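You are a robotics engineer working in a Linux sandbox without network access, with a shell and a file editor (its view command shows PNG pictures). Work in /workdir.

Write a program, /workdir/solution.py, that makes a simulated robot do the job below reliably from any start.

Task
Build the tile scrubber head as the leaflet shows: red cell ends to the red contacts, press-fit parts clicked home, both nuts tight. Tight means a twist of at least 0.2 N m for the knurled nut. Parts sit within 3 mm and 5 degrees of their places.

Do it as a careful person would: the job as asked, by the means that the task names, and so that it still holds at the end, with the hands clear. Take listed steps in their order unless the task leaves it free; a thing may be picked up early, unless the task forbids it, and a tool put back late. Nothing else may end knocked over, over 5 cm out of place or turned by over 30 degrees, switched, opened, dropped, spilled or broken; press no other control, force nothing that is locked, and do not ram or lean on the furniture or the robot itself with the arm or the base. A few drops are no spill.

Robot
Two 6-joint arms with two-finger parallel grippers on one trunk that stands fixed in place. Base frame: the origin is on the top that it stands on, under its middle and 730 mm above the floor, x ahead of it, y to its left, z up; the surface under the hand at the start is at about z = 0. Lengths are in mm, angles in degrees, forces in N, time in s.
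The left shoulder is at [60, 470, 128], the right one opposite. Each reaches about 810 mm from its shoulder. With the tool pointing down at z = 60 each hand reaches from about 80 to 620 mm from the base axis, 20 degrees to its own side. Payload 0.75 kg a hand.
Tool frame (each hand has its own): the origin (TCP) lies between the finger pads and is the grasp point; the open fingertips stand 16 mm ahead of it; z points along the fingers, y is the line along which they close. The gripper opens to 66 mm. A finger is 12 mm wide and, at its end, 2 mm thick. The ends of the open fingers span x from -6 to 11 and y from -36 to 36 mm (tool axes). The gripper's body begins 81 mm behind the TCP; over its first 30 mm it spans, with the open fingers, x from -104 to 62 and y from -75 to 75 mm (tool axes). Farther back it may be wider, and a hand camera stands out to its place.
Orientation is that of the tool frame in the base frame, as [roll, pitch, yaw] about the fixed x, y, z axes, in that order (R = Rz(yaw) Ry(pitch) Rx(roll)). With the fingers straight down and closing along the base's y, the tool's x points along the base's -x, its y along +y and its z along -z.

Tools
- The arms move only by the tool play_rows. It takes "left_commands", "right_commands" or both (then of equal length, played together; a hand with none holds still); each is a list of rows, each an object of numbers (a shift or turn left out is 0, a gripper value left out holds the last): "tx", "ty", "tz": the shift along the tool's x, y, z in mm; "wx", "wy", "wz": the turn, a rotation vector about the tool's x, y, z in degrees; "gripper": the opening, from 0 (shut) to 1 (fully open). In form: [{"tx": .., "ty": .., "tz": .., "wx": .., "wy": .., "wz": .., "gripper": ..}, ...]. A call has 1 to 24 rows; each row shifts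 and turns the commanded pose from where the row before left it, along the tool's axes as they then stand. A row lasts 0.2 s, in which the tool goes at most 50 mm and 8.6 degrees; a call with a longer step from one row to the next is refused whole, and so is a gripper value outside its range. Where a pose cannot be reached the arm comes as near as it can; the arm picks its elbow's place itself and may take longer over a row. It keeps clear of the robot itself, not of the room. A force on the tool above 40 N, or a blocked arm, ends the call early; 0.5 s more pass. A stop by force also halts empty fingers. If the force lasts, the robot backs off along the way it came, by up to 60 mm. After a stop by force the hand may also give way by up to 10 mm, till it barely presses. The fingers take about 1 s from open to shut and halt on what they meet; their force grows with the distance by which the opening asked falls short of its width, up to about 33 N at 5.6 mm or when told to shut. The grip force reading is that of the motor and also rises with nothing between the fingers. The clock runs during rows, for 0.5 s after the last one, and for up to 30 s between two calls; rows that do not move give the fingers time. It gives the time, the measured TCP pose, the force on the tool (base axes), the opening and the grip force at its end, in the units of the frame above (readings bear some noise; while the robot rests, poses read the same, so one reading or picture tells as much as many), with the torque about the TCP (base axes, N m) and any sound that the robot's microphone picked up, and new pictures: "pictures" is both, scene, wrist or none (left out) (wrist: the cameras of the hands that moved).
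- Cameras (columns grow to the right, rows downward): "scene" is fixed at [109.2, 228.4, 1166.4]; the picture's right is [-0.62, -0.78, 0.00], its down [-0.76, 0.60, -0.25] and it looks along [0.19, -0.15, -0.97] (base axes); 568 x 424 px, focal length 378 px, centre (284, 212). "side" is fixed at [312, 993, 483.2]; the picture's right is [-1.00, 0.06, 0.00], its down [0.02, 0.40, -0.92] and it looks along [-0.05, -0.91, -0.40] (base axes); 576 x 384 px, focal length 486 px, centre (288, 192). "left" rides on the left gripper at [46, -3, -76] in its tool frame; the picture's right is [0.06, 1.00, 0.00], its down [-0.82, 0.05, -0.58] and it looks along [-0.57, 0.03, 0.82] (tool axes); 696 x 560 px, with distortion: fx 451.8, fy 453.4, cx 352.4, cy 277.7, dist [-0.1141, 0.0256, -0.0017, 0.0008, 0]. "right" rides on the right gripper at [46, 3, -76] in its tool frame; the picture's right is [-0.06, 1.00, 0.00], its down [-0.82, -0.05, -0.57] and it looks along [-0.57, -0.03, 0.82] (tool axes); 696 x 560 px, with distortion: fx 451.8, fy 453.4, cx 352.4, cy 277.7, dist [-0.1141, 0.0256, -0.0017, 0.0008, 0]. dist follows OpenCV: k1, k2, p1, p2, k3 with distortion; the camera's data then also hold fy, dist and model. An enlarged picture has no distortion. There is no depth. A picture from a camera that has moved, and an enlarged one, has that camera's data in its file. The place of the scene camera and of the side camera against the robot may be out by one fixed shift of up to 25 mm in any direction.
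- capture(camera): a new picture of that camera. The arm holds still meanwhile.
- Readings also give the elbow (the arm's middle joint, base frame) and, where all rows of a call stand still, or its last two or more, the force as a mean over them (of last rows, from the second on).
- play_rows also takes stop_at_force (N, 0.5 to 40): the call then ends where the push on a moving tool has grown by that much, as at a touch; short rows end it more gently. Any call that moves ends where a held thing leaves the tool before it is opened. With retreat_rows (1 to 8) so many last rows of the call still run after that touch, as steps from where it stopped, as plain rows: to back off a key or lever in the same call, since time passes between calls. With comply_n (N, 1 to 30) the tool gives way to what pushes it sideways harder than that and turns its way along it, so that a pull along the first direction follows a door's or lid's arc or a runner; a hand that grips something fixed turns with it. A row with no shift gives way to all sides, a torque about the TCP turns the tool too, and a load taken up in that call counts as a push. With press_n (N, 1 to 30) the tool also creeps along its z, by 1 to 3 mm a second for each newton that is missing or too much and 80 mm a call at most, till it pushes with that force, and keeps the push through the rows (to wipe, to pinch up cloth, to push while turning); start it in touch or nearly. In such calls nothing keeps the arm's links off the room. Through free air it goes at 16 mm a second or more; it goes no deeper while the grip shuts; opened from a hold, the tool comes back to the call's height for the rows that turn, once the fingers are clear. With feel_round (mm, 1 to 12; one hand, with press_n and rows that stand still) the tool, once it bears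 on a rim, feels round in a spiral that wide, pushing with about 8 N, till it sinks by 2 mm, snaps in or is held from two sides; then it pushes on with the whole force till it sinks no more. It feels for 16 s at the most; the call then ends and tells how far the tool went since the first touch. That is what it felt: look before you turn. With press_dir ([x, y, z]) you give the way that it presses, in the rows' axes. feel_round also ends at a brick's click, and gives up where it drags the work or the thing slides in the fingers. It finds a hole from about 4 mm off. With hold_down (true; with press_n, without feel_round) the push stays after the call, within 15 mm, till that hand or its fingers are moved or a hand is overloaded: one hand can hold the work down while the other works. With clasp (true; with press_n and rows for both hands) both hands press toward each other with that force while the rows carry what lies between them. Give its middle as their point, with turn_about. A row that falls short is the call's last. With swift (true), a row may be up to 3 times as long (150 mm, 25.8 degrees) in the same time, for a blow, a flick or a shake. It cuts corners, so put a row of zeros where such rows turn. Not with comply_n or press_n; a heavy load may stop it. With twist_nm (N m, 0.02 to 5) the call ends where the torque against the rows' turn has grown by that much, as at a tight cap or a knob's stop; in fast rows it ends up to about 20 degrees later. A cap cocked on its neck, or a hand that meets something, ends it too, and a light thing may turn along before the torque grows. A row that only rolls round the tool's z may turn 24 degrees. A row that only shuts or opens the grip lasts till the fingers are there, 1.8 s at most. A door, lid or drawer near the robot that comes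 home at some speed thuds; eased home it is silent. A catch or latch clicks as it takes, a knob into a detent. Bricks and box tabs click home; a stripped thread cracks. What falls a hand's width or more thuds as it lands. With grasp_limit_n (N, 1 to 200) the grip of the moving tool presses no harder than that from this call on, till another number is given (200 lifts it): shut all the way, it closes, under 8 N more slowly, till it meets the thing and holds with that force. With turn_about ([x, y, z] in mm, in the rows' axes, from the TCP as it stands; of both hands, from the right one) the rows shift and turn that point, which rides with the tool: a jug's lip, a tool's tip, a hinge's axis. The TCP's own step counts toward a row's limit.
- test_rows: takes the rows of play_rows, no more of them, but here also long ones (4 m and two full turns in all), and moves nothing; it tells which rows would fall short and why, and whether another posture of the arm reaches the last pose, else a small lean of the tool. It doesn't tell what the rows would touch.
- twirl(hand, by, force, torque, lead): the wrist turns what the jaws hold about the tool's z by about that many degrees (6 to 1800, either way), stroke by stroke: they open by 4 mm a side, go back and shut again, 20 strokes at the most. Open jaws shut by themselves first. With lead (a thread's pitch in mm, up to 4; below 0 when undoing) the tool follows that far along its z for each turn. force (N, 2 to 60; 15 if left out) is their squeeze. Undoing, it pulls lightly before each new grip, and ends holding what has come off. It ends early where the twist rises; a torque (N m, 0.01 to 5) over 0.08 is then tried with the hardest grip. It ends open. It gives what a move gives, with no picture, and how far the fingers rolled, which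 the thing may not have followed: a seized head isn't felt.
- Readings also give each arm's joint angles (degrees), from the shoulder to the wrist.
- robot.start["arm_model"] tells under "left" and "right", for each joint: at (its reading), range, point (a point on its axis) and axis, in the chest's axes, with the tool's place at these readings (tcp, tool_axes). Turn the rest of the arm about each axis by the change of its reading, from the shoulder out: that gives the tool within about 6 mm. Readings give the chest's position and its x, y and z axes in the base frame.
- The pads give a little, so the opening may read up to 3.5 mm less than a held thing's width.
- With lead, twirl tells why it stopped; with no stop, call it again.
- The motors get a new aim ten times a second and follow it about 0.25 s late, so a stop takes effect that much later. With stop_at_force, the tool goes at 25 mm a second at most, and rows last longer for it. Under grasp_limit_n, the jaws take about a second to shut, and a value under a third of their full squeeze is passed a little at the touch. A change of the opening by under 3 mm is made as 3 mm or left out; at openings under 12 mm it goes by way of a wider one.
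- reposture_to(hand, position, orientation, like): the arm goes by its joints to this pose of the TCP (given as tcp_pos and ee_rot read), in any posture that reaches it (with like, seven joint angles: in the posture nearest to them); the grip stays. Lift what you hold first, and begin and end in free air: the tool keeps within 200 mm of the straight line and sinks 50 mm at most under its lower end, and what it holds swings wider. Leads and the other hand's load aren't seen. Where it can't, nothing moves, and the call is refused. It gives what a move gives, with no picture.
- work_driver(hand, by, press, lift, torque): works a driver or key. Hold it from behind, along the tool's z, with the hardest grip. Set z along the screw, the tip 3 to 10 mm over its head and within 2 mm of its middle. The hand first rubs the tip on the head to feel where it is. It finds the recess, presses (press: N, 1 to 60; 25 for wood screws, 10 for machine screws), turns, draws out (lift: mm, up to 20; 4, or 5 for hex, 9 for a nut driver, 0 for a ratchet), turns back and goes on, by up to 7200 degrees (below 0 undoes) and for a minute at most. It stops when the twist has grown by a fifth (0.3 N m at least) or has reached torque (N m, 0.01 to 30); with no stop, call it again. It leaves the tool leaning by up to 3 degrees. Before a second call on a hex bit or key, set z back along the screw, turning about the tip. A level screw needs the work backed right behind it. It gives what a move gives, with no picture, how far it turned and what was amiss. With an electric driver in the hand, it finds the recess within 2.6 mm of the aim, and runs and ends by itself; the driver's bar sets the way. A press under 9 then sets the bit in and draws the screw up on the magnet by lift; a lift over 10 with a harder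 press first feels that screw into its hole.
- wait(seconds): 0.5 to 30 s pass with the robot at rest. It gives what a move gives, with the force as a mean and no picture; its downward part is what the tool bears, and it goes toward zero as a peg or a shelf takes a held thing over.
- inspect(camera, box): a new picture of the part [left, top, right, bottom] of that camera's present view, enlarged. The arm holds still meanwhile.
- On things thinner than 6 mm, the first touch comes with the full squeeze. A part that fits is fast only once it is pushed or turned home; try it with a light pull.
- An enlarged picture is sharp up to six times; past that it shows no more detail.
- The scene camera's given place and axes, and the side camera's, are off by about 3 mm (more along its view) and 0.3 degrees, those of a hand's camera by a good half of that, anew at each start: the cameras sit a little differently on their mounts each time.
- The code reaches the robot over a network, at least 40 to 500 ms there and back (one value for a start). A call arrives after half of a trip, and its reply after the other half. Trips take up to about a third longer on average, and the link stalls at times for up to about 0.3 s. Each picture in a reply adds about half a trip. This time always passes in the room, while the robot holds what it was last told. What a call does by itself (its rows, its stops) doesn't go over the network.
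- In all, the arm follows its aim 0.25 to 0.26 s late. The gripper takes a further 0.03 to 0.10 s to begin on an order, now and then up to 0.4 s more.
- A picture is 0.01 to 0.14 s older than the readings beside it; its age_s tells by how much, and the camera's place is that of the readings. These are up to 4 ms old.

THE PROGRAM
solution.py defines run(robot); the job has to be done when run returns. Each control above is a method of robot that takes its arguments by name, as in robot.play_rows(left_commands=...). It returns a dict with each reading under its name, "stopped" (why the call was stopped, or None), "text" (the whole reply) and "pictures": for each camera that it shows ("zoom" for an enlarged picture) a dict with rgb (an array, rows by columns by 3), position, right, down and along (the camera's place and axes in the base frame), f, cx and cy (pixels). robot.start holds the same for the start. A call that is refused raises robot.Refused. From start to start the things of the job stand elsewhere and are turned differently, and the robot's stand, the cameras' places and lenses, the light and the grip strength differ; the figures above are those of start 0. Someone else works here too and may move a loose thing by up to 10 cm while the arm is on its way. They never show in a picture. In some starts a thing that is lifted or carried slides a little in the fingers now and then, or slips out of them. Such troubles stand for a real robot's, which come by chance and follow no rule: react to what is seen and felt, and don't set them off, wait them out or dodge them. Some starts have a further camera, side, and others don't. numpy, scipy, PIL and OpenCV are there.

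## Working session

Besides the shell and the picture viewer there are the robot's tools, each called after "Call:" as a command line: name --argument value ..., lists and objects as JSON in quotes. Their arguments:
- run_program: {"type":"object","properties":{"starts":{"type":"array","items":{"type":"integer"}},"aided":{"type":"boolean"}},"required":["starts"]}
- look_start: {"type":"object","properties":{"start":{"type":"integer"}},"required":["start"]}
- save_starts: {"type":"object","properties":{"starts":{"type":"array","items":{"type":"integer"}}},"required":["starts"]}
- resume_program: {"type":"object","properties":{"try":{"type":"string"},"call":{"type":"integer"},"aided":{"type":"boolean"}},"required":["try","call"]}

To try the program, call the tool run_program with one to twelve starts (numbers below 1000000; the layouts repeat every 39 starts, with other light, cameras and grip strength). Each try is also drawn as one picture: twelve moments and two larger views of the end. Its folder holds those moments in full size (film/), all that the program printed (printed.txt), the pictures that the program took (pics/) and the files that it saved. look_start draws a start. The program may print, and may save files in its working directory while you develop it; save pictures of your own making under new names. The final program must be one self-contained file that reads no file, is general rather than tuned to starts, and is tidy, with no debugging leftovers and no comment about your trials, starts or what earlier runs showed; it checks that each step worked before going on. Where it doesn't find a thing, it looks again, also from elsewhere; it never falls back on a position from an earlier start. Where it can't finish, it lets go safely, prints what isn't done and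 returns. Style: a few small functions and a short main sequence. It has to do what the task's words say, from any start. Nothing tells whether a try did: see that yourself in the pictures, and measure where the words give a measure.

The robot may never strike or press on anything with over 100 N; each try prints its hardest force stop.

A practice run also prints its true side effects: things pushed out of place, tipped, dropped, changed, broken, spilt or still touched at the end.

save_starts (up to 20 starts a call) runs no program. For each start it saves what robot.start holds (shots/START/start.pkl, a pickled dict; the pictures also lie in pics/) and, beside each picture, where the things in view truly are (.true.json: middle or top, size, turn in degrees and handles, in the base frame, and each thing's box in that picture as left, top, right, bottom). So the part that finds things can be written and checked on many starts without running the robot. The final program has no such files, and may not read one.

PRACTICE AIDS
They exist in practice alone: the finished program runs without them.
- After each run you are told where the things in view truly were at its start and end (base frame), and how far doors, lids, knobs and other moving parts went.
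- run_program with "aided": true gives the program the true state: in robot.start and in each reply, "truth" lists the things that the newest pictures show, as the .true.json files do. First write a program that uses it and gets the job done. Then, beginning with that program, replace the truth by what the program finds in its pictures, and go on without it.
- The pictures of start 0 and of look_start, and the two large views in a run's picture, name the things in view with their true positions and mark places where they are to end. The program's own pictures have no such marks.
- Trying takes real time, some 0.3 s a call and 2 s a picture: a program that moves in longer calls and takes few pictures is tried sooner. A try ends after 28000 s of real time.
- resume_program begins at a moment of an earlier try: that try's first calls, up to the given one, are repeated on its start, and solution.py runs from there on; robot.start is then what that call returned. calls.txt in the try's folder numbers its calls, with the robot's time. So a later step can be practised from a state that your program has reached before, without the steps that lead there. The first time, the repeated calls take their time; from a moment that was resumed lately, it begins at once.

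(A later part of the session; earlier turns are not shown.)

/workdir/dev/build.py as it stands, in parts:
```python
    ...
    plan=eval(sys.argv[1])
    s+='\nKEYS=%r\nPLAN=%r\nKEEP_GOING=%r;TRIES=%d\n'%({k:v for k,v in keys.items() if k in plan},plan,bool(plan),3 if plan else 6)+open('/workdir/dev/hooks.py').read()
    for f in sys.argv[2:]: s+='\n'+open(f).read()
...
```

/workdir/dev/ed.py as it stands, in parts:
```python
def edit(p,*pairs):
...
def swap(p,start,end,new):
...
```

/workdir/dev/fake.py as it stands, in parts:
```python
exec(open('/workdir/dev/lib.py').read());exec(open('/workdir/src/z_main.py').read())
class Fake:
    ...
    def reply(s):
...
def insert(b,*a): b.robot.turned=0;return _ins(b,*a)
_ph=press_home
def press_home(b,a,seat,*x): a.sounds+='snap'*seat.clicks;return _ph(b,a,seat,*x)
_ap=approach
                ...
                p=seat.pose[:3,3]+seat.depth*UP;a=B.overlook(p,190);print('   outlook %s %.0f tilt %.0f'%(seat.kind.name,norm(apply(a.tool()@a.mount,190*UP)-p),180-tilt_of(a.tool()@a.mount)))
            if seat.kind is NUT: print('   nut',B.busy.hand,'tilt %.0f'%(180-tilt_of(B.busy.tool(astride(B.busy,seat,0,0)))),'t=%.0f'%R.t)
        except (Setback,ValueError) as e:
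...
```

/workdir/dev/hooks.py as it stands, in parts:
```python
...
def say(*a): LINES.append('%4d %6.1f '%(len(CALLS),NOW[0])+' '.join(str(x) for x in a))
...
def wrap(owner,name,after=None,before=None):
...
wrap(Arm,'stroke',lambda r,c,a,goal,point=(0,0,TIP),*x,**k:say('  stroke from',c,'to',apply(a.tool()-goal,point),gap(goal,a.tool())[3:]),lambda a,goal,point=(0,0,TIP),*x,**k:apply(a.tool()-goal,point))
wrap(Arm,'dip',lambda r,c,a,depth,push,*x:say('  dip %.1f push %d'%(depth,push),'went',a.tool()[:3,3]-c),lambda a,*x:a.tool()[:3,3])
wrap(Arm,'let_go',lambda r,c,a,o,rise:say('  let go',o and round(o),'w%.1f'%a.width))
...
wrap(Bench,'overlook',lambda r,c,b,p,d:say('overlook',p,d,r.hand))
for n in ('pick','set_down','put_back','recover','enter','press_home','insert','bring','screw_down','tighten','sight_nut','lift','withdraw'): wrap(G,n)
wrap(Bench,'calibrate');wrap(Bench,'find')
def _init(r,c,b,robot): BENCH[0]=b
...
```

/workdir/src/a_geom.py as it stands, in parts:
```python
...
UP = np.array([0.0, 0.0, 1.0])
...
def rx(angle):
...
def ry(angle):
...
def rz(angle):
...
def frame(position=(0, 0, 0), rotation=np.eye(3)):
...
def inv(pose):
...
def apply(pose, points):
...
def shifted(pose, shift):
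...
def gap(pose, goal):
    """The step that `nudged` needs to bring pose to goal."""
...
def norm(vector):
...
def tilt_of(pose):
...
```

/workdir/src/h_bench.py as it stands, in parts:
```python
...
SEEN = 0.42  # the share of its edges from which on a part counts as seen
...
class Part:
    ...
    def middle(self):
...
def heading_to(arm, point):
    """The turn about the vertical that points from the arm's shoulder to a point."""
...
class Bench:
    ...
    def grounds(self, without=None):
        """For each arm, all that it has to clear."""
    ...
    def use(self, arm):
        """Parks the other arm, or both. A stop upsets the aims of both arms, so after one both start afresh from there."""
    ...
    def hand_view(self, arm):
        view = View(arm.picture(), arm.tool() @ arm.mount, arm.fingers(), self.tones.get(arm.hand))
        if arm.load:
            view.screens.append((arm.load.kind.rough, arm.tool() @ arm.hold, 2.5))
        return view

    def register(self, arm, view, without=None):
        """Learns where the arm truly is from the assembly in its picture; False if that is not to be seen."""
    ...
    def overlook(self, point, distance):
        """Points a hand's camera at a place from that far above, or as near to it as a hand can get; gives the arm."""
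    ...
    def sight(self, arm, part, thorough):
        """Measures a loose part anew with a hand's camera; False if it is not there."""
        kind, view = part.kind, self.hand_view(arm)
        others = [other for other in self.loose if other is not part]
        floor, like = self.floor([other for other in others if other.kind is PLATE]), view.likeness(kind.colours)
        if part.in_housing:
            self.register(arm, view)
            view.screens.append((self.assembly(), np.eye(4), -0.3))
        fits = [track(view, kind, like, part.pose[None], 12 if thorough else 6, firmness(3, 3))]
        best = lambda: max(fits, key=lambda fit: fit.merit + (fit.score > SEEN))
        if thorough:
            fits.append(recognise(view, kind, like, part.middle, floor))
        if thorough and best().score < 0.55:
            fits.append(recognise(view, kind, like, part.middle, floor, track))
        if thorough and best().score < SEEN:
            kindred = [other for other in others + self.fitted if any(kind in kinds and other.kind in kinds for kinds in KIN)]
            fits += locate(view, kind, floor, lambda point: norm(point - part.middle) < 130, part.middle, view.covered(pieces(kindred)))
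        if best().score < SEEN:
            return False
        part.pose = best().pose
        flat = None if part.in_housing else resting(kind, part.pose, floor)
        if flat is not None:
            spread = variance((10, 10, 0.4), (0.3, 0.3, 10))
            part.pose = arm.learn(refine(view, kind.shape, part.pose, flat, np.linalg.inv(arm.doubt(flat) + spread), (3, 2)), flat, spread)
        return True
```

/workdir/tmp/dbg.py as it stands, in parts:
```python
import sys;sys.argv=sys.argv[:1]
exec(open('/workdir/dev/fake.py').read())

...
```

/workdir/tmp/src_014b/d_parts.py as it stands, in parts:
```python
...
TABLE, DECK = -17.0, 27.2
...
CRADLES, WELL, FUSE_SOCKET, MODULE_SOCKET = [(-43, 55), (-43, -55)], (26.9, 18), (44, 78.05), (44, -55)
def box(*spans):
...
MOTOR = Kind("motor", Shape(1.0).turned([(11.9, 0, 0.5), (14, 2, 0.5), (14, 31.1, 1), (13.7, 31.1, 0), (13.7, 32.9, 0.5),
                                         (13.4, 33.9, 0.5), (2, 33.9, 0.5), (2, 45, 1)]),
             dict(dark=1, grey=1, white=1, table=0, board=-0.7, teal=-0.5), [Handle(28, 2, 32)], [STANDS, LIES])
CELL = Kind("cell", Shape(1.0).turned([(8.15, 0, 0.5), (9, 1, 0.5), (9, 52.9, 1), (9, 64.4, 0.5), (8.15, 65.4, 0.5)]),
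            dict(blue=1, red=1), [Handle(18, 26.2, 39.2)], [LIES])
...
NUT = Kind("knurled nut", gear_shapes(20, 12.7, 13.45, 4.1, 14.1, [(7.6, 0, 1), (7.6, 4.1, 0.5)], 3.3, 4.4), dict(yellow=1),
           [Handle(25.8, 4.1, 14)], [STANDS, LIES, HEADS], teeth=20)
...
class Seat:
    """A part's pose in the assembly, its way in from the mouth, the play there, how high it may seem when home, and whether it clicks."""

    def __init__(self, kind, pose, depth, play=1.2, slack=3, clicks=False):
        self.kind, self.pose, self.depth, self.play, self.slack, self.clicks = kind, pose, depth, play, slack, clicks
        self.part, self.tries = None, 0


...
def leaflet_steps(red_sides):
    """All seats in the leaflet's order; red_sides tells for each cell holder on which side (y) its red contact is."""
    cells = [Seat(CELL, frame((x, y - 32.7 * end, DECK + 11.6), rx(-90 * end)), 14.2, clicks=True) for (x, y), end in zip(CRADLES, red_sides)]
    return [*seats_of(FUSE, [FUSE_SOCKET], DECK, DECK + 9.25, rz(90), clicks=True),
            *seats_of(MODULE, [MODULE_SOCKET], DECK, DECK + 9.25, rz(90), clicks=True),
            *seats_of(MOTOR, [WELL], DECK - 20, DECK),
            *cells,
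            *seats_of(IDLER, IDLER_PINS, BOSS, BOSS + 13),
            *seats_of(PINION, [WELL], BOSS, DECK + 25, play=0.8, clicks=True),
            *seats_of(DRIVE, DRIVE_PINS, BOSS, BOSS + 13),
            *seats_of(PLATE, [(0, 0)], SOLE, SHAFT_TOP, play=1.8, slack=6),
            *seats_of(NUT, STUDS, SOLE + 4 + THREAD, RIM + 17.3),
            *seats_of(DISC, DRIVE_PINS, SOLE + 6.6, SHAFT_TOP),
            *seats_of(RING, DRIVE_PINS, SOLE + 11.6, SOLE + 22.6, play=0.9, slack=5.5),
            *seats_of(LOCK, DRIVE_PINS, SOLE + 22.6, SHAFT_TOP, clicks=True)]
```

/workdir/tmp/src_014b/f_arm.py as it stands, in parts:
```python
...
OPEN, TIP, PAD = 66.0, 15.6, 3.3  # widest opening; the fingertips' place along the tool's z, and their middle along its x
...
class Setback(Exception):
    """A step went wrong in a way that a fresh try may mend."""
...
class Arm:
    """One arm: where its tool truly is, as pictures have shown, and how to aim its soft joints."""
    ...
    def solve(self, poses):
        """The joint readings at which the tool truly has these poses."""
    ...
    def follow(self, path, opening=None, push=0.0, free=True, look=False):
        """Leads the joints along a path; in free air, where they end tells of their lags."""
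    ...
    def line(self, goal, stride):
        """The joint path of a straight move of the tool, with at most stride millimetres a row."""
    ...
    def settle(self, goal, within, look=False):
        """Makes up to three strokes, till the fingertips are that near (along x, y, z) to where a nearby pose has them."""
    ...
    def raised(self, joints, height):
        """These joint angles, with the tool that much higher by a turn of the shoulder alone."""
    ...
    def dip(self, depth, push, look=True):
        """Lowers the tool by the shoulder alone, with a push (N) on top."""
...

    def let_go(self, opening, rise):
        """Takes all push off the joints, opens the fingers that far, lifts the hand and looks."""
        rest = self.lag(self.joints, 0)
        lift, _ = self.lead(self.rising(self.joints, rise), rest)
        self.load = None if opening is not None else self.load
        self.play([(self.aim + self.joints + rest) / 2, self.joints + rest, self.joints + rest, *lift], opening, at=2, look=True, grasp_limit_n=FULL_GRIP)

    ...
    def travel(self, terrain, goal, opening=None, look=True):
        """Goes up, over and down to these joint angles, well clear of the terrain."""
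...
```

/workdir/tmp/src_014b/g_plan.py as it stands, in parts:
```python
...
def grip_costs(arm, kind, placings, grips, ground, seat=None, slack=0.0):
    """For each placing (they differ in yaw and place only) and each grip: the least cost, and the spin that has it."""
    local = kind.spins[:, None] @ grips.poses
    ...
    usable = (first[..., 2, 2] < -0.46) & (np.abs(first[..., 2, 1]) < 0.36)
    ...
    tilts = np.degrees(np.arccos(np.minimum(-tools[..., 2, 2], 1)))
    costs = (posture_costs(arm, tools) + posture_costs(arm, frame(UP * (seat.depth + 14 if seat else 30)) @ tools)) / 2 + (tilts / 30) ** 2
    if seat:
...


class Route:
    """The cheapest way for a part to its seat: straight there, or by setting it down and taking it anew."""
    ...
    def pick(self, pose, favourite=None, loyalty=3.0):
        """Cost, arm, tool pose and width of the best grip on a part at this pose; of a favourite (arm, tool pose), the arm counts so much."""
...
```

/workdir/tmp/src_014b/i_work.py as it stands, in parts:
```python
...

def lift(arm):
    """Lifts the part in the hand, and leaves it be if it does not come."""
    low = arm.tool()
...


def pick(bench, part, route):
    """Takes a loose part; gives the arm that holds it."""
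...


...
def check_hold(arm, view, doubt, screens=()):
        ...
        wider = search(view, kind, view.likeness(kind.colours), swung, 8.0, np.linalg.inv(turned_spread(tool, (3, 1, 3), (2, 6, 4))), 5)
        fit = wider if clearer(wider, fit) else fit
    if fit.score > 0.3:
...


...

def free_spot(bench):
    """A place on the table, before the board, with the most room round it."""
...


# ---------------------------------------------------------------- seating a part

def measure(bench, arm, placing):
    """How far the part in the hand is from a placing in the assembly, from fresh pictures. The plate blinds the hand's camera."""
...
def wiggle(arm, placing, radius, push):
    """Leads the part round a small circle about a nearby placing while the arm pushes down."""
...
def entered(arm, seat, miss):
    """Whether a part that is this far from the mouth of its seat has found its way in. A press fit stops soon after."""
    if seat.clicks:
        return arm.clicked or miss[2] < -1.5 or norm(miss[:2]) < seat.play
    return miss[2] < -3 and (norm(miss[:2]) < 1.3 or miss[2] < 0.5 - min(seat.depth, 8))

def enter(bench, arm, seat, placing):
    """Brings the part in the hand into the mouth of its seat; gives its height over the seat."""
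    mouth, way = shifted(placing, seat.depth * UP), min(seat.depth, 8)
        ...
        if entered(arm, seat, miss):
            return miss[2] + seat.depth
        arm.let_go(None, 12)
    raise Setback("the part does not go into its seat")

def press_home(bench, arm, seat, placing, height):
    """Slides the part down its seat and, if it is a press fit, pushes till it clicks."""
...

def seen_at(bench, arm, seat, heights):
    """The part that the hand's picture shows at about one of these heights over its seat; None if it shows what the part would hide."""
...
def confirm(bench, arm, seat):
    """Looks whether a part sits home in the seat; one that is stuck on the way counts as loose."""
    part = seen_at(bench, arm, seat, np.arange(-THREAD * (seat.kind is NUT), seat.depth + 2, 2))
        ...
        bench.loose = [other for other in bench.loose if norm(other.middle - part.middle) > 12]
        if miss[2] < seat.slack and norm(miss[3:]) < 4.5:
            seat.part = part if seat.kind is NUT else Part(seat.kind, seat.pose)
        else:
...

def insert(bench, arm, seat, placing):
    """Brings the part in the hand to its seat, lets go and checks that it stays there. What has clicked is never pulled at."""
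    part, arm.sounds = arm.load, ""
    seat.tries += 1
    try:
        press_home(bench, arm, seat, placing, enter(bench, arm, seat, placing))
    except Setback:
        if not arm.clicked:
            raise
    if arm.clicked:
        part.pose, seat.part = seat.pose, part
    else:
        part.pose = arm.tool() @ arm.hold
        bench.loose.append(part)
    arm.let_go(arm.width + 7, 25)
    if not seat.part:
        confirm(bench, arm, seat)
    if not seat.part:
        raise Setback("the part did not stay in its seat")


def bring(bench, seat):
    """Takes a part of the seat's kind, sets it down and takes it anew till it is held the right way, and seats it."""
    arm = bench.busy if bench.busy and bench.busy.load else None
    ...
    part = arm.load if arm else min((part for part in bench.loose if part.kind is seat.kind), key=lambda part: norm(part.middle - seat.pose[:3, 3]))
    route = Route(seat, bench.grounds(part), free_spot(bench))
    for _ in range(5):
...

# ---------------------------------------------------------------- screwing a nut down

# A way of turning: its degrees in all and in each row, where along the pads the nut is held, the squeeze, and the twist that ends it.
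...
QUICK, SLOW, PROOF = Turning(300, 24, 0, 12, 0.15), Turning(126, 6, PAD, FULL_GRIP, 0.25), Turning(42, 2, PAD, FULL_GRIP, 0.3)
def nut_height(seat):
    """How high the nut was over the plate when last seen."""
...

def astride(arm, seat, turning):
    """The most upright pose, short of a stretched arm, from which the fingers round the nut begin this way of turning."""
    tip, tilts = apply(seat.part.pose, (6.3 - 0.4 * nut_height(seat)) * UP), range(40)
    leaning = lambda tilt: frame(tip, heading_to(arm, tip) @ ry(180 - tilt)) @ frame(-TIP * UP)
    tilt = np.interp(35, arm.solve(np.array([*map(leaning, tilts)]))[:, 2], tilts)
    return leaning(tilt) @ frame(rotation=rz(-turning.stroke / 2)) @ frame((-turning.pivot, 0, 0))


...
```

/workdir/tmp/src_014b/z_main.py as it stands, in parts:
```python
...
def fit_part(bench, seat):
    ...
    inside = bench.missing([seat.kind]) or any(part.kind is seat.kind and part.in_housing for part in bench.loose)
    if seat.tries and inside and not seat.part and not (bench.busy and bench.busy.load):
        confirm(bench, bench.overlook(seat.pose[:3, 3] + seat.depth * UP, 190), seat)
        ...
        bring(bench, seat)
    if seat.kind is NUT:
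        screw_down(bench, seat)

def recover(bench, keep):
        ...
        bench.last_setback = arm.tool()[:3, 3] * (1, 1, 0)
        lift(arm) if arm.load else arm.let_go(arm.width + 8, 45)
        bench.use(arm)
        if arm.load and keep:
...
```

```bash
cd /workdir; cp -r src tmp/src_014c; cat > tmp/e1.py <<'EOF'
exec(open('/workdir/dev/ed.py').read())
edit('src/f_arm.py',
('''    def let_go(self, opening, rise):''','''    def press(self):
        """Pushes down, harder and harder, till something clicks. A stop by force only ends that push."""
        load = self.load
        for push in itertools.takewhile(lambda _: not self.clicked, (9, 15, 21, 27, 15, 48, 15, 62)):
            try:
                self.dip(1, push, look=False)
            except Setback:
                if self.load is not load:
                    raise

    def let_go(self, opening, rise):'''))
edit('src/d_parts.py',
('''    """A part's pose in the assembly, its way in from the mouth, the play there, how high it may seem when home, and whether it clicks."""''',
 '''    """A part's pose in the assembly, its way in from the mouth, the play there, how high it may seem after a light push, and if it clicks."""'''),
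('''        self.part, self.tries = None, 0''','''        self.part, self.tried, self.clicked = None, False, False'''),
('''rx(-90 * end)), 14.2, clicks=True) for (x, y), end in zip(CRADLES, red_sides)]''','''rx(-90 * end)), 14.2, slack=8.5, clicks=True)
             for (x, y), end in zip(CRADLES, red_sides)]'''),
('''[FUSE_SOCKET], DECK, DECK + 9.25, rz(90), clicks''','''[FUSE_SOCKET], DECK, DECK + 9.25, rz(90), slack=8.5, clicks'''),
('''[MODULE_SOCKET], DECK, DECK + 9.25, rz(90), clicks''','''[MODULE_SOCKET], DECK, DECK + 9.25, rz(90), slack=8.5, clicks'''),
('''[WELL], DECK - 20, DECK),''','''[WELL], DECK - 20, DECK, slack=3.5, clicks=True),'''),
('''play=0.8, clicks=True''','''play=0.8, slack=5, clicks=True'''),
('''SHAFT_TOP, clicks=True''','''SHAFT_TOP, slack=8, clicks=True'''))
edit('src/g_plan.py',('''(seat.depth + 14 if seat else 30)''','''(seat.depth + 22 - 5 * slack if seat else 30)'''))
edit('src/h_bench.py',
('''        best = lambda: max(fits, key=lambda fit: fit.merit + (fit.score > SEEN))''','''        seen = lambda fit: fit.score > SEEN - 0.09 * (fit.merit > 1.05)
        best = lambda: max(fits, key=lambda fit: fit.merit + seen(fit))'''),
('''        if thorough and best().score < SEEN:''','''        if thorough and not seen(best()):'''),
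('''        if best().score < SEEN:
            return False''','''        if not seen(best()):
            return False'''))
swap('src/i_work.py','def lift(arm):','def pick(bench','''def housing_moved(bench, arm):
    """Whether the hand's picture fails to show the housing in its nest."""
    tool, known = arm.tool(), (arm.errors, arm.spread)
    moved = not bench.register(arm, bench.hand_view(arm)) or norm(gap(tool, arm.tool())[:3]) > 5
    arm.errors, arm.spread = known
    return moved


def lift(bench, arm):
    """Lifts the part in the hand. It is left where it was if it does not come, or if it is a press fit and brings the housing along."""
    kind, low = arm.load.kind, arm.tool()
    wedged = any(norm(apply(low @ arm.hold - seat.pose, kind.middle)) < 11 for seat in bench.seats if seat.clicks and seat.kind is kind)
    try:
        arm.let_go(None, 24)
    finally:
        rise = (arm.tool() - low)[2, 3]
        if arm.load and (rise < 7 or wedged and housing_moved(bench, arm)):
            arm.dip(max(rise, 0), 0)
            arm.let_go(arm.width + 7, 25)
            raise Setback("the part is stuck")


''')
edit('src/i_work.py',
('''    lift(arm)
    check_way''','''    lift(bench, arm)
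    check_way'''),
('''        fit = wider if clearer''','''        wider.evidence -= 6 * abs(apply(wider.pose - pose, kind.middle) @ tool[:3, 1])
        fit = wider if clearer'''),
('''    if seat.clicks:
        return arm.clicked or miss''','''    if seat.clicks and seat.kind is not MOTOR:
        return arm.clicked or miss'''),
('''    """Brings the part in the hand into the mouth of its seat; gives its height over the seat."""''','''    """Brings the part in the hand into the mouth of its seat; gives how far it is from the seat."""'''),
('''            return miss[2] + seat.depth
''','''            return miss + seat.depth * UP
'''),
('''        if miss[2] < seat.slack and norm(miss[3:]) < 4.5:
            seat.part = part if seat.kind is NUT else Part(seat.kind, seat.pose)''','''        if miss[2] < seat.slack and norm(miss[3:]) < 4.5:
            seat.part = part if seat.clicks or seat.kind is NUT else Part(seat.kind, seat.pose)'''),
('''    """Looks whether a part sits home in the seat; one that is stuck on the way counts as loose."""''','''    """Looks whether a part sits in the seat, as deep as a light push takes it; one that is stuck on the way counts as loose."""'''),
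('''    route = Route(seat, bench.grounds(part), free_spot(bench))''','''    route, seat.tried = Route(seat, bench.grounds(part), free_spot(bench, part)), seat.tried or part.in_housing'''),
('''def astride(arm, seat, turning):
    """The most upright pose, short of a stretched arm, from which the fingers round the nut begin this way of turning."""
    tip, tilts = apply(seat.part.pose, (6.3 - 0.4 * nut_height(seat)) * UP), range(40)
    leaning = lambda tilt: frame(tip, heading_to(arm, tip) @ ry(180 - tilt)) @ frame(-TIP * UP)
    tilt = np.interp(35, arm.solve(np.array([*map(leaning, tilts)]))[:, 2], tilts)
    return leaning(tilt) @ frame(rotation=rz(-turning.stroke / 2)) @ frame((-turning.pivot, 0, 0))
''','''def astride(arm, seat, turning):
    """The pose from which the fingers round the nut begin this way of turning."""
    tip = apply(seat.part.pose, (6.3 - 0.4 * nut_height(seat)) * UP)
    return upright(arm, tip, 35) @ frame(rotation=rz(-turning.stroke / 2)) @ frame((-turning.pivot, 0, 0))
'''))
swap('src/i_work.py','def free_spot(bench):','# ---------------------------------------------------------------- seating','''def free_spot(bench, part):
    """A place for the part on the table before the board, with room round it and not too near the trunk."""
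    size, others = part.kind.radius, [other for other in bench.loose if other is not part]
    spots = np.array(box([min(-212, -170 - size)], range(-240, 241, 30), [TABLE]))
    crowd = sum(norm(spots - other.middle) < other.kind.radius + max(size, 90) for other in others)
    astray = np.abs(np.abs(spots[:, 1] + bench.origin[1]) - max(60, 1.45 * size))
    return spots[np.argmin(100 * crowd + astray + norm(spots - part.middle) / 10)]


''')
swap('src/i_work.py','def press_home(','def seen_at(','''def slide_home(bench, arm, seat, placing, miss):
    """Slides the part down its seat as far as a light push takes it. Of a cell, the higher end counts."""
    lying, enough = seat.kind is CELL, seat.slack - 1
    height_of = lambda miss: miss[2] + lying * seat.kind.radius * abs((arm.tool() @ arm.hold)[2, 2])
    height = height_of(miss)
    for _ in range(math.ceil(height / 10) + 1):
        if height > enough and not arm.clicked:
            goal = shifted(placing, max(height - 12, -1) * UP)
            arm.follow(arm.line(goal @ inv(arm.hold), 4), push=4, free=False, look=True)
            last, height = height, height_of(measure(bench, arm, placing))
            if height > max(last - 2, enough) and not arm.clicked:
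                wiggle(arm, goal, 1.2, 6)
                height = height_of(measure(bench, arm, placing))
    if height > seat.slack:
        raise Setback("the part does not go down its seat")


''')
swap('src/i_work.py','def insert(','def bring(','''def insert(bench, arm, seat, placing):
    """Brings the part in the hand to its seat, presses it if the fingers have room to, lets go and checks that it stays there."""
    part, arm.sounds, seat.tried = arm.load, "", True
    try:
        slide_home(bench, arm, seat, placing, enter(bench, arm, seat, placing))
        if seat.clicks and seat.kind is not MOTOR:
            arm.press()
    except Setback:
        if not arm.clicked:
            raise
    if arm.clicked:
        part.pose, seat.part, seat.clicked = seat.pose, part, True
    else:
        part.pose = arm.tool() @ arm.hold
        bench.loose.append(part)
    arm.let_go(arm.width + 7, 25)
    if not seat.part:
        confirm(bench, arm, seat)
    if not seat.part:
        raise Setback("the part did not stay in its seat")


''')
edit('src/i_work.py',('''# ---------------------------------------------------------------- screwing a nut down
''','''def upright(arm, tip, bend):
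    """The most upright pose with the fingertips at this point in which the elbow is bent by at least so many degrees."""
    leaning = lambda tilt: frame(tip, heading_to(arm, tip) @ ry(180 - tilt)) @ frame(-TIP * UP)
    return leaning(np.interp(bend, arm.solve(np.array([*map(leaning, range(40))]))[:, 2], range(40)))


def tamp(bench, seat):
    """Pushes a press fit home with the fingertips; on the motor they straddle the shaft. One that stays high counts as loose."""
    shaft = 11 * (seat.kind is MOTOR)
    top = np.r_[seat.part.middle[:2], apply(seat.part.pose, seat.kind.corners)[:, 2].max() - shaft]
    arm = max(bench.arms, key=lambda arm: tilt_of(upright(arm, top, 45)) + 8 * (arm is bench.busy))
    over = shifted(upright(arm, top, 45) @ frame((-6, 0, 0)), 7 * UP)
    bench.use(arm)
    arm.travel(bench.grounds()[arm].roomy, arm.raised(arm.solve(over), 12), shaft)
    bench.register(arm, bench.hand_view(arm))
    arm.settle(over, (1.8, 1.8, 4))
    arm.sounds = ""
    arm.dip(apply(arm.tool() - over, TIP * UP)[2] + 9, 2, look=False)
    arm.press()
    arm.let_go(None, 24)
    part = None if arm.clicked or shaft else seen_at(bench, bench.overlook(top, 190), seat, np.arange(0, seat.depth + 2, 2))
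    if arm.clicked or shaft or part and (part.pose - seat.pose)[2, 3] < 2:
        seat.part.pose, seat.clicked = seat.pose, True
    else:
        bench.loose.append(part or seat.part)
        seat.part, seat.tried = None, False
        raise Setback("the part does not click home")


# ---------------------------------------------------------------- screwing a nut down
'''))
edit('src/z_main.py',
('''if seat.tries and inside''','''if seat.tried and inside'''),
('''    if seat.kind is NUT:
        screw''','''    if seat.clicks and not seat.clicked:
        tamp(bench, seat)
    if seat.kind is NUT:
        screw'''),
('''        lift(arm) if arm.load else arm.let_go(arm.width + 8, 45)
''','''        if arm.load:
            lift(bench, arm)
        else:
            arm.let_go(arm.width + 8, 45)
'''))
edit('dev/hooks.py',("'enter','press_home',","'enter','slide_home','tamp',"),
("lambda r,c,a,depth,push,*x:say('  dip","lambda r,c,a,depth,push,*x,**k:say('  dip"),("c),lambda a,*x:a.tool()[:3,3])","c,'F',np.array(a.reply.get(a.hand+'_contact_force'))),lambda a,*x,**k:a.tool()[:3,3])"),
("wrap(Bench,'calibrate')","wrap(G,'tamp',None,lambda b,s:say(' TAMP'));wrap(G,'housing_moved',lambda r,c,*a:say('  housing moved',r))\nwrap(Bench,'calibrate')"))
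edit('dev/fake.py',("""_ph=press_home
def press_home(b,a,seat,*x): a.sounds+='snap'*seat.clicks;return _ph(b,a,seat,*x)""","""_ph=Arm.press
def press(a):
    a.dip(1,9,look=False);a.sounds+='snap'
    if not a.load: print('   tamp',a.hand,'tilt %.0f'%(180-tilt_of(a.tool())),a.joints.round(),apply(a.tool(),(8.5,0,TIP)))
Arm.press=press"""),("180-tilt_of(B.busy.tool(astride(B.busy,seat,0,0)))","180-tilt_of(astride(B.busy,seat,SLOW))"))
EOF
python3 tmp/e1.py && python3 dev/fake.py 0 2>&1 | cut -c1-170 | head -90
```

```text
START 0
  pick fuse tilt 90 at [112. 172.   7.]: left w20 tooltilt 0 inhand 90 q [  34.   40.   65.    0.   74. -118.] cost 25.4
     -> stage tilt 90 tooltilt 0 [  74.   21.  102.   -0.   57. -136.] t=56 cpu 2
  pick fuse tilt 90 at [-212.   60.  -10.]: left w20 tooltilt 52 inhand 37 q [ 95.  19. 128. -86.  46. 137.] cost 16.5
     -> seat tooltilt 38 [ 58.  27.  90. -43.  49. -97.] t=82 cpu 2
   outlook fuse 0 tilt 25
  pick control module tilt 1 at [141.  -4.  13.]: left w22 tooltilt 30 inhand 30 q [ 37.  60.  32.  24.  69. 124.] cost 9.3
     -> seat tooltilt 30 [ 47.  47.  51.  23.  61. 130.] t=116 cpu 3
   outlook control module 0 tilt 40
  pick motor tilt 90 at [136. 347.  14.]: left w28 tooltilt 0 inhand 90 q [ 13.  30.  82.  -0.  67. 114.] cost 20.7
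     -> stage tilt 90 tooltilt 0 [73. 23. 98.  0. 59. 43.] t=146 cpu 5
  pick motor tilt 90 at [-212.   60.   -3.]: left w28 tooltilt 60 inhand 30 q [ 97.  22. 129. -93.  53. 146.] cost 13.7
     -> seat tooltilt 30 [  59.   33.   79.  -27.   48. -121.] t=169 cpu 5
   tamp left tilt 2 [51. 51. 40.  0. 88. -0.] [24.6  20.86 38.18]
   outlook motor 0 tilt 30
  pick cell tilt 90 at [-123.   60.   13.]: left w18 tooltilt 0 inhand 90 q [ 63.  27.  89.   0.  65. -27.] cost 1.5
     -> seat tooltilt 0 [ 55.  34.  72.   0.  75. -35.] t=212 cpu 6
   outlook cell 0 tilt 20
  pick cell tilt 90 at [-123.  -60.   13.]: right w18 tooltilt 0 inhand 90 q [ 63.  28.  86.  -0.  66. -27.] cost 1.5
     -> seat tooltilt 0 [ 56.  35.  69.   0.  76. -34.] t=244 cpu 7
   outlook cell 0 tilt 25
  pick idler gear tilt 0 at [138. 249.   7.]: left w16 tooltilt 0 inhand 0 q [  25.   37.   70.   -0.   73. -127.] cost 1.2
     -> seat tooltilt 0 [53. 47. 44. -0. 89. 38.] t=274 cpu 8
   outlook idler gear 0 tilt 30
  pick idler gear tilt 0 at [ 60. 335.   7.]: left w16 tooltilt 7 inhand 8 q [ 19.  15. 107.  -1.  50.   6.] cost 2.0
     -> seat tooltilt 7 [55. 48. 43.  1. 82. -5.] t=301 cpu 9
   outlook idler gear 0 tilt 35
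  pick pinion tilt 0 at [112. 431.   8.]: left w17 tooltilt 7 inhand 7 q [ 4. 30. 84.  1. 73.  6.] cost 3.2
     -> seat tooltilt 7 [  54.   45.   49.   -6.   82. -126.] t=326 cpu 10
   outlook pinion 0 tilt 30
  pick drive gear tilt 0 at [ 63. 175.  25.]: left w12 tooltilt 0 inhand 0 q [36. 32. 76. -0. 72. 22.] cost 0.0
     -> seat tooltilt 0 [50. 37. 59. -0. 84. 50.] t=356 cpu 11
   outlook drive gear 0 tilt 25
  pick drive gear tilt 0 at [ 64. 258.  25.]: left w12 tooltilt 22 inhand 23 q [ 30.  40.  66.  -5.  96. -13.] cost 1.8
     -> seat tooltilt 22 [ 53.  45.  49.  14.  69. 140.] t=382 cpu 12
   outlook drive gear 0 tilt 40
  pick sole plate tilt 0 at [-129.  372.   12.]: left w6 tooltilt 8 inhand 8 q [ 22.  -7. 137.   2.  57.  14.] cost 0.7
     -> seat tooltilt 8 [  57.   45.   45.   -6.   86. -123.] t=416 cpu 13
   outlook sole plate 0 tilt 35
  pick knurled nut tilt 0 at [-157. -173.    7.]: right w26 tooltilt 0 inhand 0 q [ 60.  10. 116.  -0.  54. -45.] cost 0.3
     -> seat tooltilt 0 [  60.   43.   47.    0.   90. -120.] t=456 cpu 14
   outlook knurled nut 0 tilt 30
   nut right tilt 0 t=578
  pick knurled nut tilt 0 at [ -2. 434.   7.]: left w26 tooltilt 15 inhand 15 q [  -2.   12.  115.   13.   63. -135.] cost 2.6
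     -> seat tooltilt 15 [51. 45. 44. -1. 76.  6.] t=597 cpu 15
   outlook knurled nut 0 tilt 40
   nut left tilt 10 t=725
  pick driving disc tilt 0 at [ -70. -215.    8.]: right w40 tooltilt 23 inhand 22 q [  35.   20.  102.   18.   73. -137.] cost 4.7
     -> seat tooltilt 23 [58. 44. 47.  1. 66. -2.] t=743 cpu 16
   outlook driving disc 0 tilt 45
  pick driving disc tilt 17 at [-164. -378.    7.]: right w40 tooltilt 5 inhand 15 q [ 35. -18. 148.  -6.  51.  24.] cost 3.2
     -> seat tooltilt 15 [  55.   28.   75.  -11.   66. -136.] t=771 cpu 17
   outlook driving disc 0 tilt 25
  pick brush ring tilt 0 at [  81. -216.   15.]: right w22 tooltilt 15 inhand 15 q [36. 45. 56.  2. 94.  6.] cost 2.0
     -> seat tooltilt 15 [  59.   47.   38.  -10.   84. -136.] t=804 cpu 18
   outlook brush ring 0 tilt 45
  pick brush ring tilt 0 at [ 119. -372.   15.]: right w22 tooltilt 0 inhand 0 q [14. 35. 73. -0. 72. 74.] cost 0.0
     -> seat tooltilt 0 [56. 41. 48. -0. 91. 11.] t=835 cpu 19
   outlook brush ring 0 tilt 25
  pick brush lock tilt 0 at [-19. 188.   8.]: left w21 tooltilt 0 inhand 0 q [41. 21. 99. -0. 60. -4.] cost 0.0
     -> seat tooltilt 0 [50. 37. 56. -0. 87. 20.] t=866 cpu 20
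   outlook brush lock 0 tilt 25
  pick brush lock tilt 0 at [-123.  140.    8.]: left w21 tooltilt 22 inhand 22 q [ 65.  26.  93. -15.  78. -35.] cost 2.1
     -> seat tooltilt 23 [ 53.  44.  45.  14.  73. 141.] t=891 cpu 21
   outlook brush lock 0 tilt 40
 end t=952 calls 347 cpu 22
```

```bash
cd /workdir; sed -i 's/upright(arm, top, 45)/upright(arm, top, 50)/g' src/i_work.py; (python3 dev/fake.py 1 2 3 4 > tmp/f1.txt 2>&1 & python3 dev/fake.py 5 6 7 8 9 > tmp/f2.txt 2>&1; wait); cat tmp/f1.txt tmp/f2.txt | grep -E "START|SETBACK|RANGE|ELBOW|end t|Error|tamp|off" | cut -c1-150 | head -60; cat tmp/f1.txt tmp/f2.txt | grep -A1 "pick sole" | cut -c1-150 | head -40
```

```text
START 1
   tamp right tilt 5 [51. 48. 45. -0. 82.  0.] [24.59 15.15 38.06]
 end t=1049 calls 377 cpu 26
START 2
   tamp left tilt 3 [51. 48. 45. -0. 84.  0.] [24.6  20.87 38.13]
 end t=974 calls 352 cpu 24
START 3
   tamp left tilt 6 [51. 48. 45.  0. 81. -0.] [24.6  20.84 38.01]
 end t=966 calls 350 cpu 25
START 4
   tamp left tilt 3 [50. 48. 45. -0. 84. -0.] [24.54 20.83 38.14]
 end t=887 calls 326 cpu 21
START 5
   tamp left tilt 5 [52. 48. 45.  0. 82.  0.] [24.63 20.87 38.04]
 end t=909 calls 326 cpu 21
START 6
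  SETBACK motor min() iterable argument is empty
 end t=839 calls 302 cpu 20
START 7
   tamp right tilt 3 [51. 48. 45. -0. 84. -0.] [24.59 15.13 38.14]
 end t=925 calls 330 cpu 22
START 8
   tamp left tilt 8 [51. 48. 45.  0. 79.  0.] [24.6  20.81 37.92]
 end t=839 calls 307 cpu 19
START 9
   tamp left tilt 6 [50. 48. 45. -0. 81.  0.] [24.55 20.8  38.02]
 end t=875 calls 319 cpu 21
  pick sole plate tilt 0 at [-128.  371.   12.]: left w6 tooltilt 30 inhand 30 q [ 33.  14. 117.   1.  80.   2.] cost 3.8
     -> seat tooltilt 30 [  66.   47.   46.  -28.   75. -109.] t=466 cpu 14
--
  pick sole plate tilt 0 at [-60. 305.  12.]: left w6 tooltilt 7 inhand 8 q [ 28.   7. 119.   4.  60.  25.] cost 0.4
     -> seat tooltilt 7 [  57.   44.   48.   -6.   85. -123.] t=398 cpu 12
--
  pick sole plate tilt 0 at [-148.  327.   12.]: left w6 tooltilt 15 inhand 15 q [ 32.   0. 130.   6.  63.  18.] cost 0.8
     -> seat tooltilt 15 [  59.   42.   51.  -13.   79. -119.] t=415 cpu 15
--
  pick sole plate tilt 0 at [-136.  334.   12.]: left w6 tooltilt 8 inhand 7 q [ 36.  -6. 136.  -6.  55. -37.] cost 0.3
     -> seat tooltilt 8 [  56.   43.   49.   -6.   84. -124.] t=402 cpu 13
--
  pick sole plate tilt 0 at [-82. 315.  12.]: left w6 tooltilt 15 inhand 15 q [ 26.   8. 119.   8.  66.  26.] cost 0.8
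     -> seat tooltilt 15 [  60.   42.   52.  -13.   79. -118.] t=408 cpu 13
--
  pick sole plate tilt 0 at [-149.  322.   12.]: left w6 tooltilt 15 inhand 15 q [ 31.   0. 130.   8.  63.  25.] cost 0.9
     -> seat tooltilt 15 [  59.   43.   50.  -13.   80. -119.] t=353 cpu 12
--
  pick sole plate tilt 0 at [-142.  363.   12.]: left w6 tooltilt 30 inhand 30 q [ 49.  11. 121. -12.  76. -18.] cost 4.0
     -> seat tooltilt 30 [  67.   48.   45.  -28.   76. -109.] t=404 cpu 12
--
  pick sole plate tilt 0 at [-125.  320.   12.]: left w6 tooltilt 15 inhand 15 q [ 35.   6. 123.  -0.  66.  -1.] cost 0.9
     -> seat tooltilt 15 [  59.   44.   48.  -13.   80. -120.] t=356 cpu 11
--
  pick sole plate tilt 0 at [-71. 341.  12.]: left w6 tooltilt 15 inhand 15 q [ 21.  11. 116.   3.  68.  11.] cost 0.8
     -> seat tooltilt 15 [  58.   42.   52.  -13.   78. -120.] t=399 cpu 13
```

```bash
cd /workdir; cat > dev/x_tamp.py <<'EOF'
_press=Arm.press
Arm.press=lambda a: None if a.load and START[0] in (3,5) else _press(a)
EOF
python3 dev/build.py "{**{s:[8,9,10,11,12] for s in (8,10,14,16,17,18)},**{s:[0,1,2,3,4,7] for s in (7,13,15,1,3,5)}}" dev/x_tamp.py; cp -r src tmp/src_015; ls shots | tr '\n' ' '
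```

```text
2185 lines
0 1 10 11 12 13 14 15 16 17 18 19 2 3 4 5 6 7 8 9 
```

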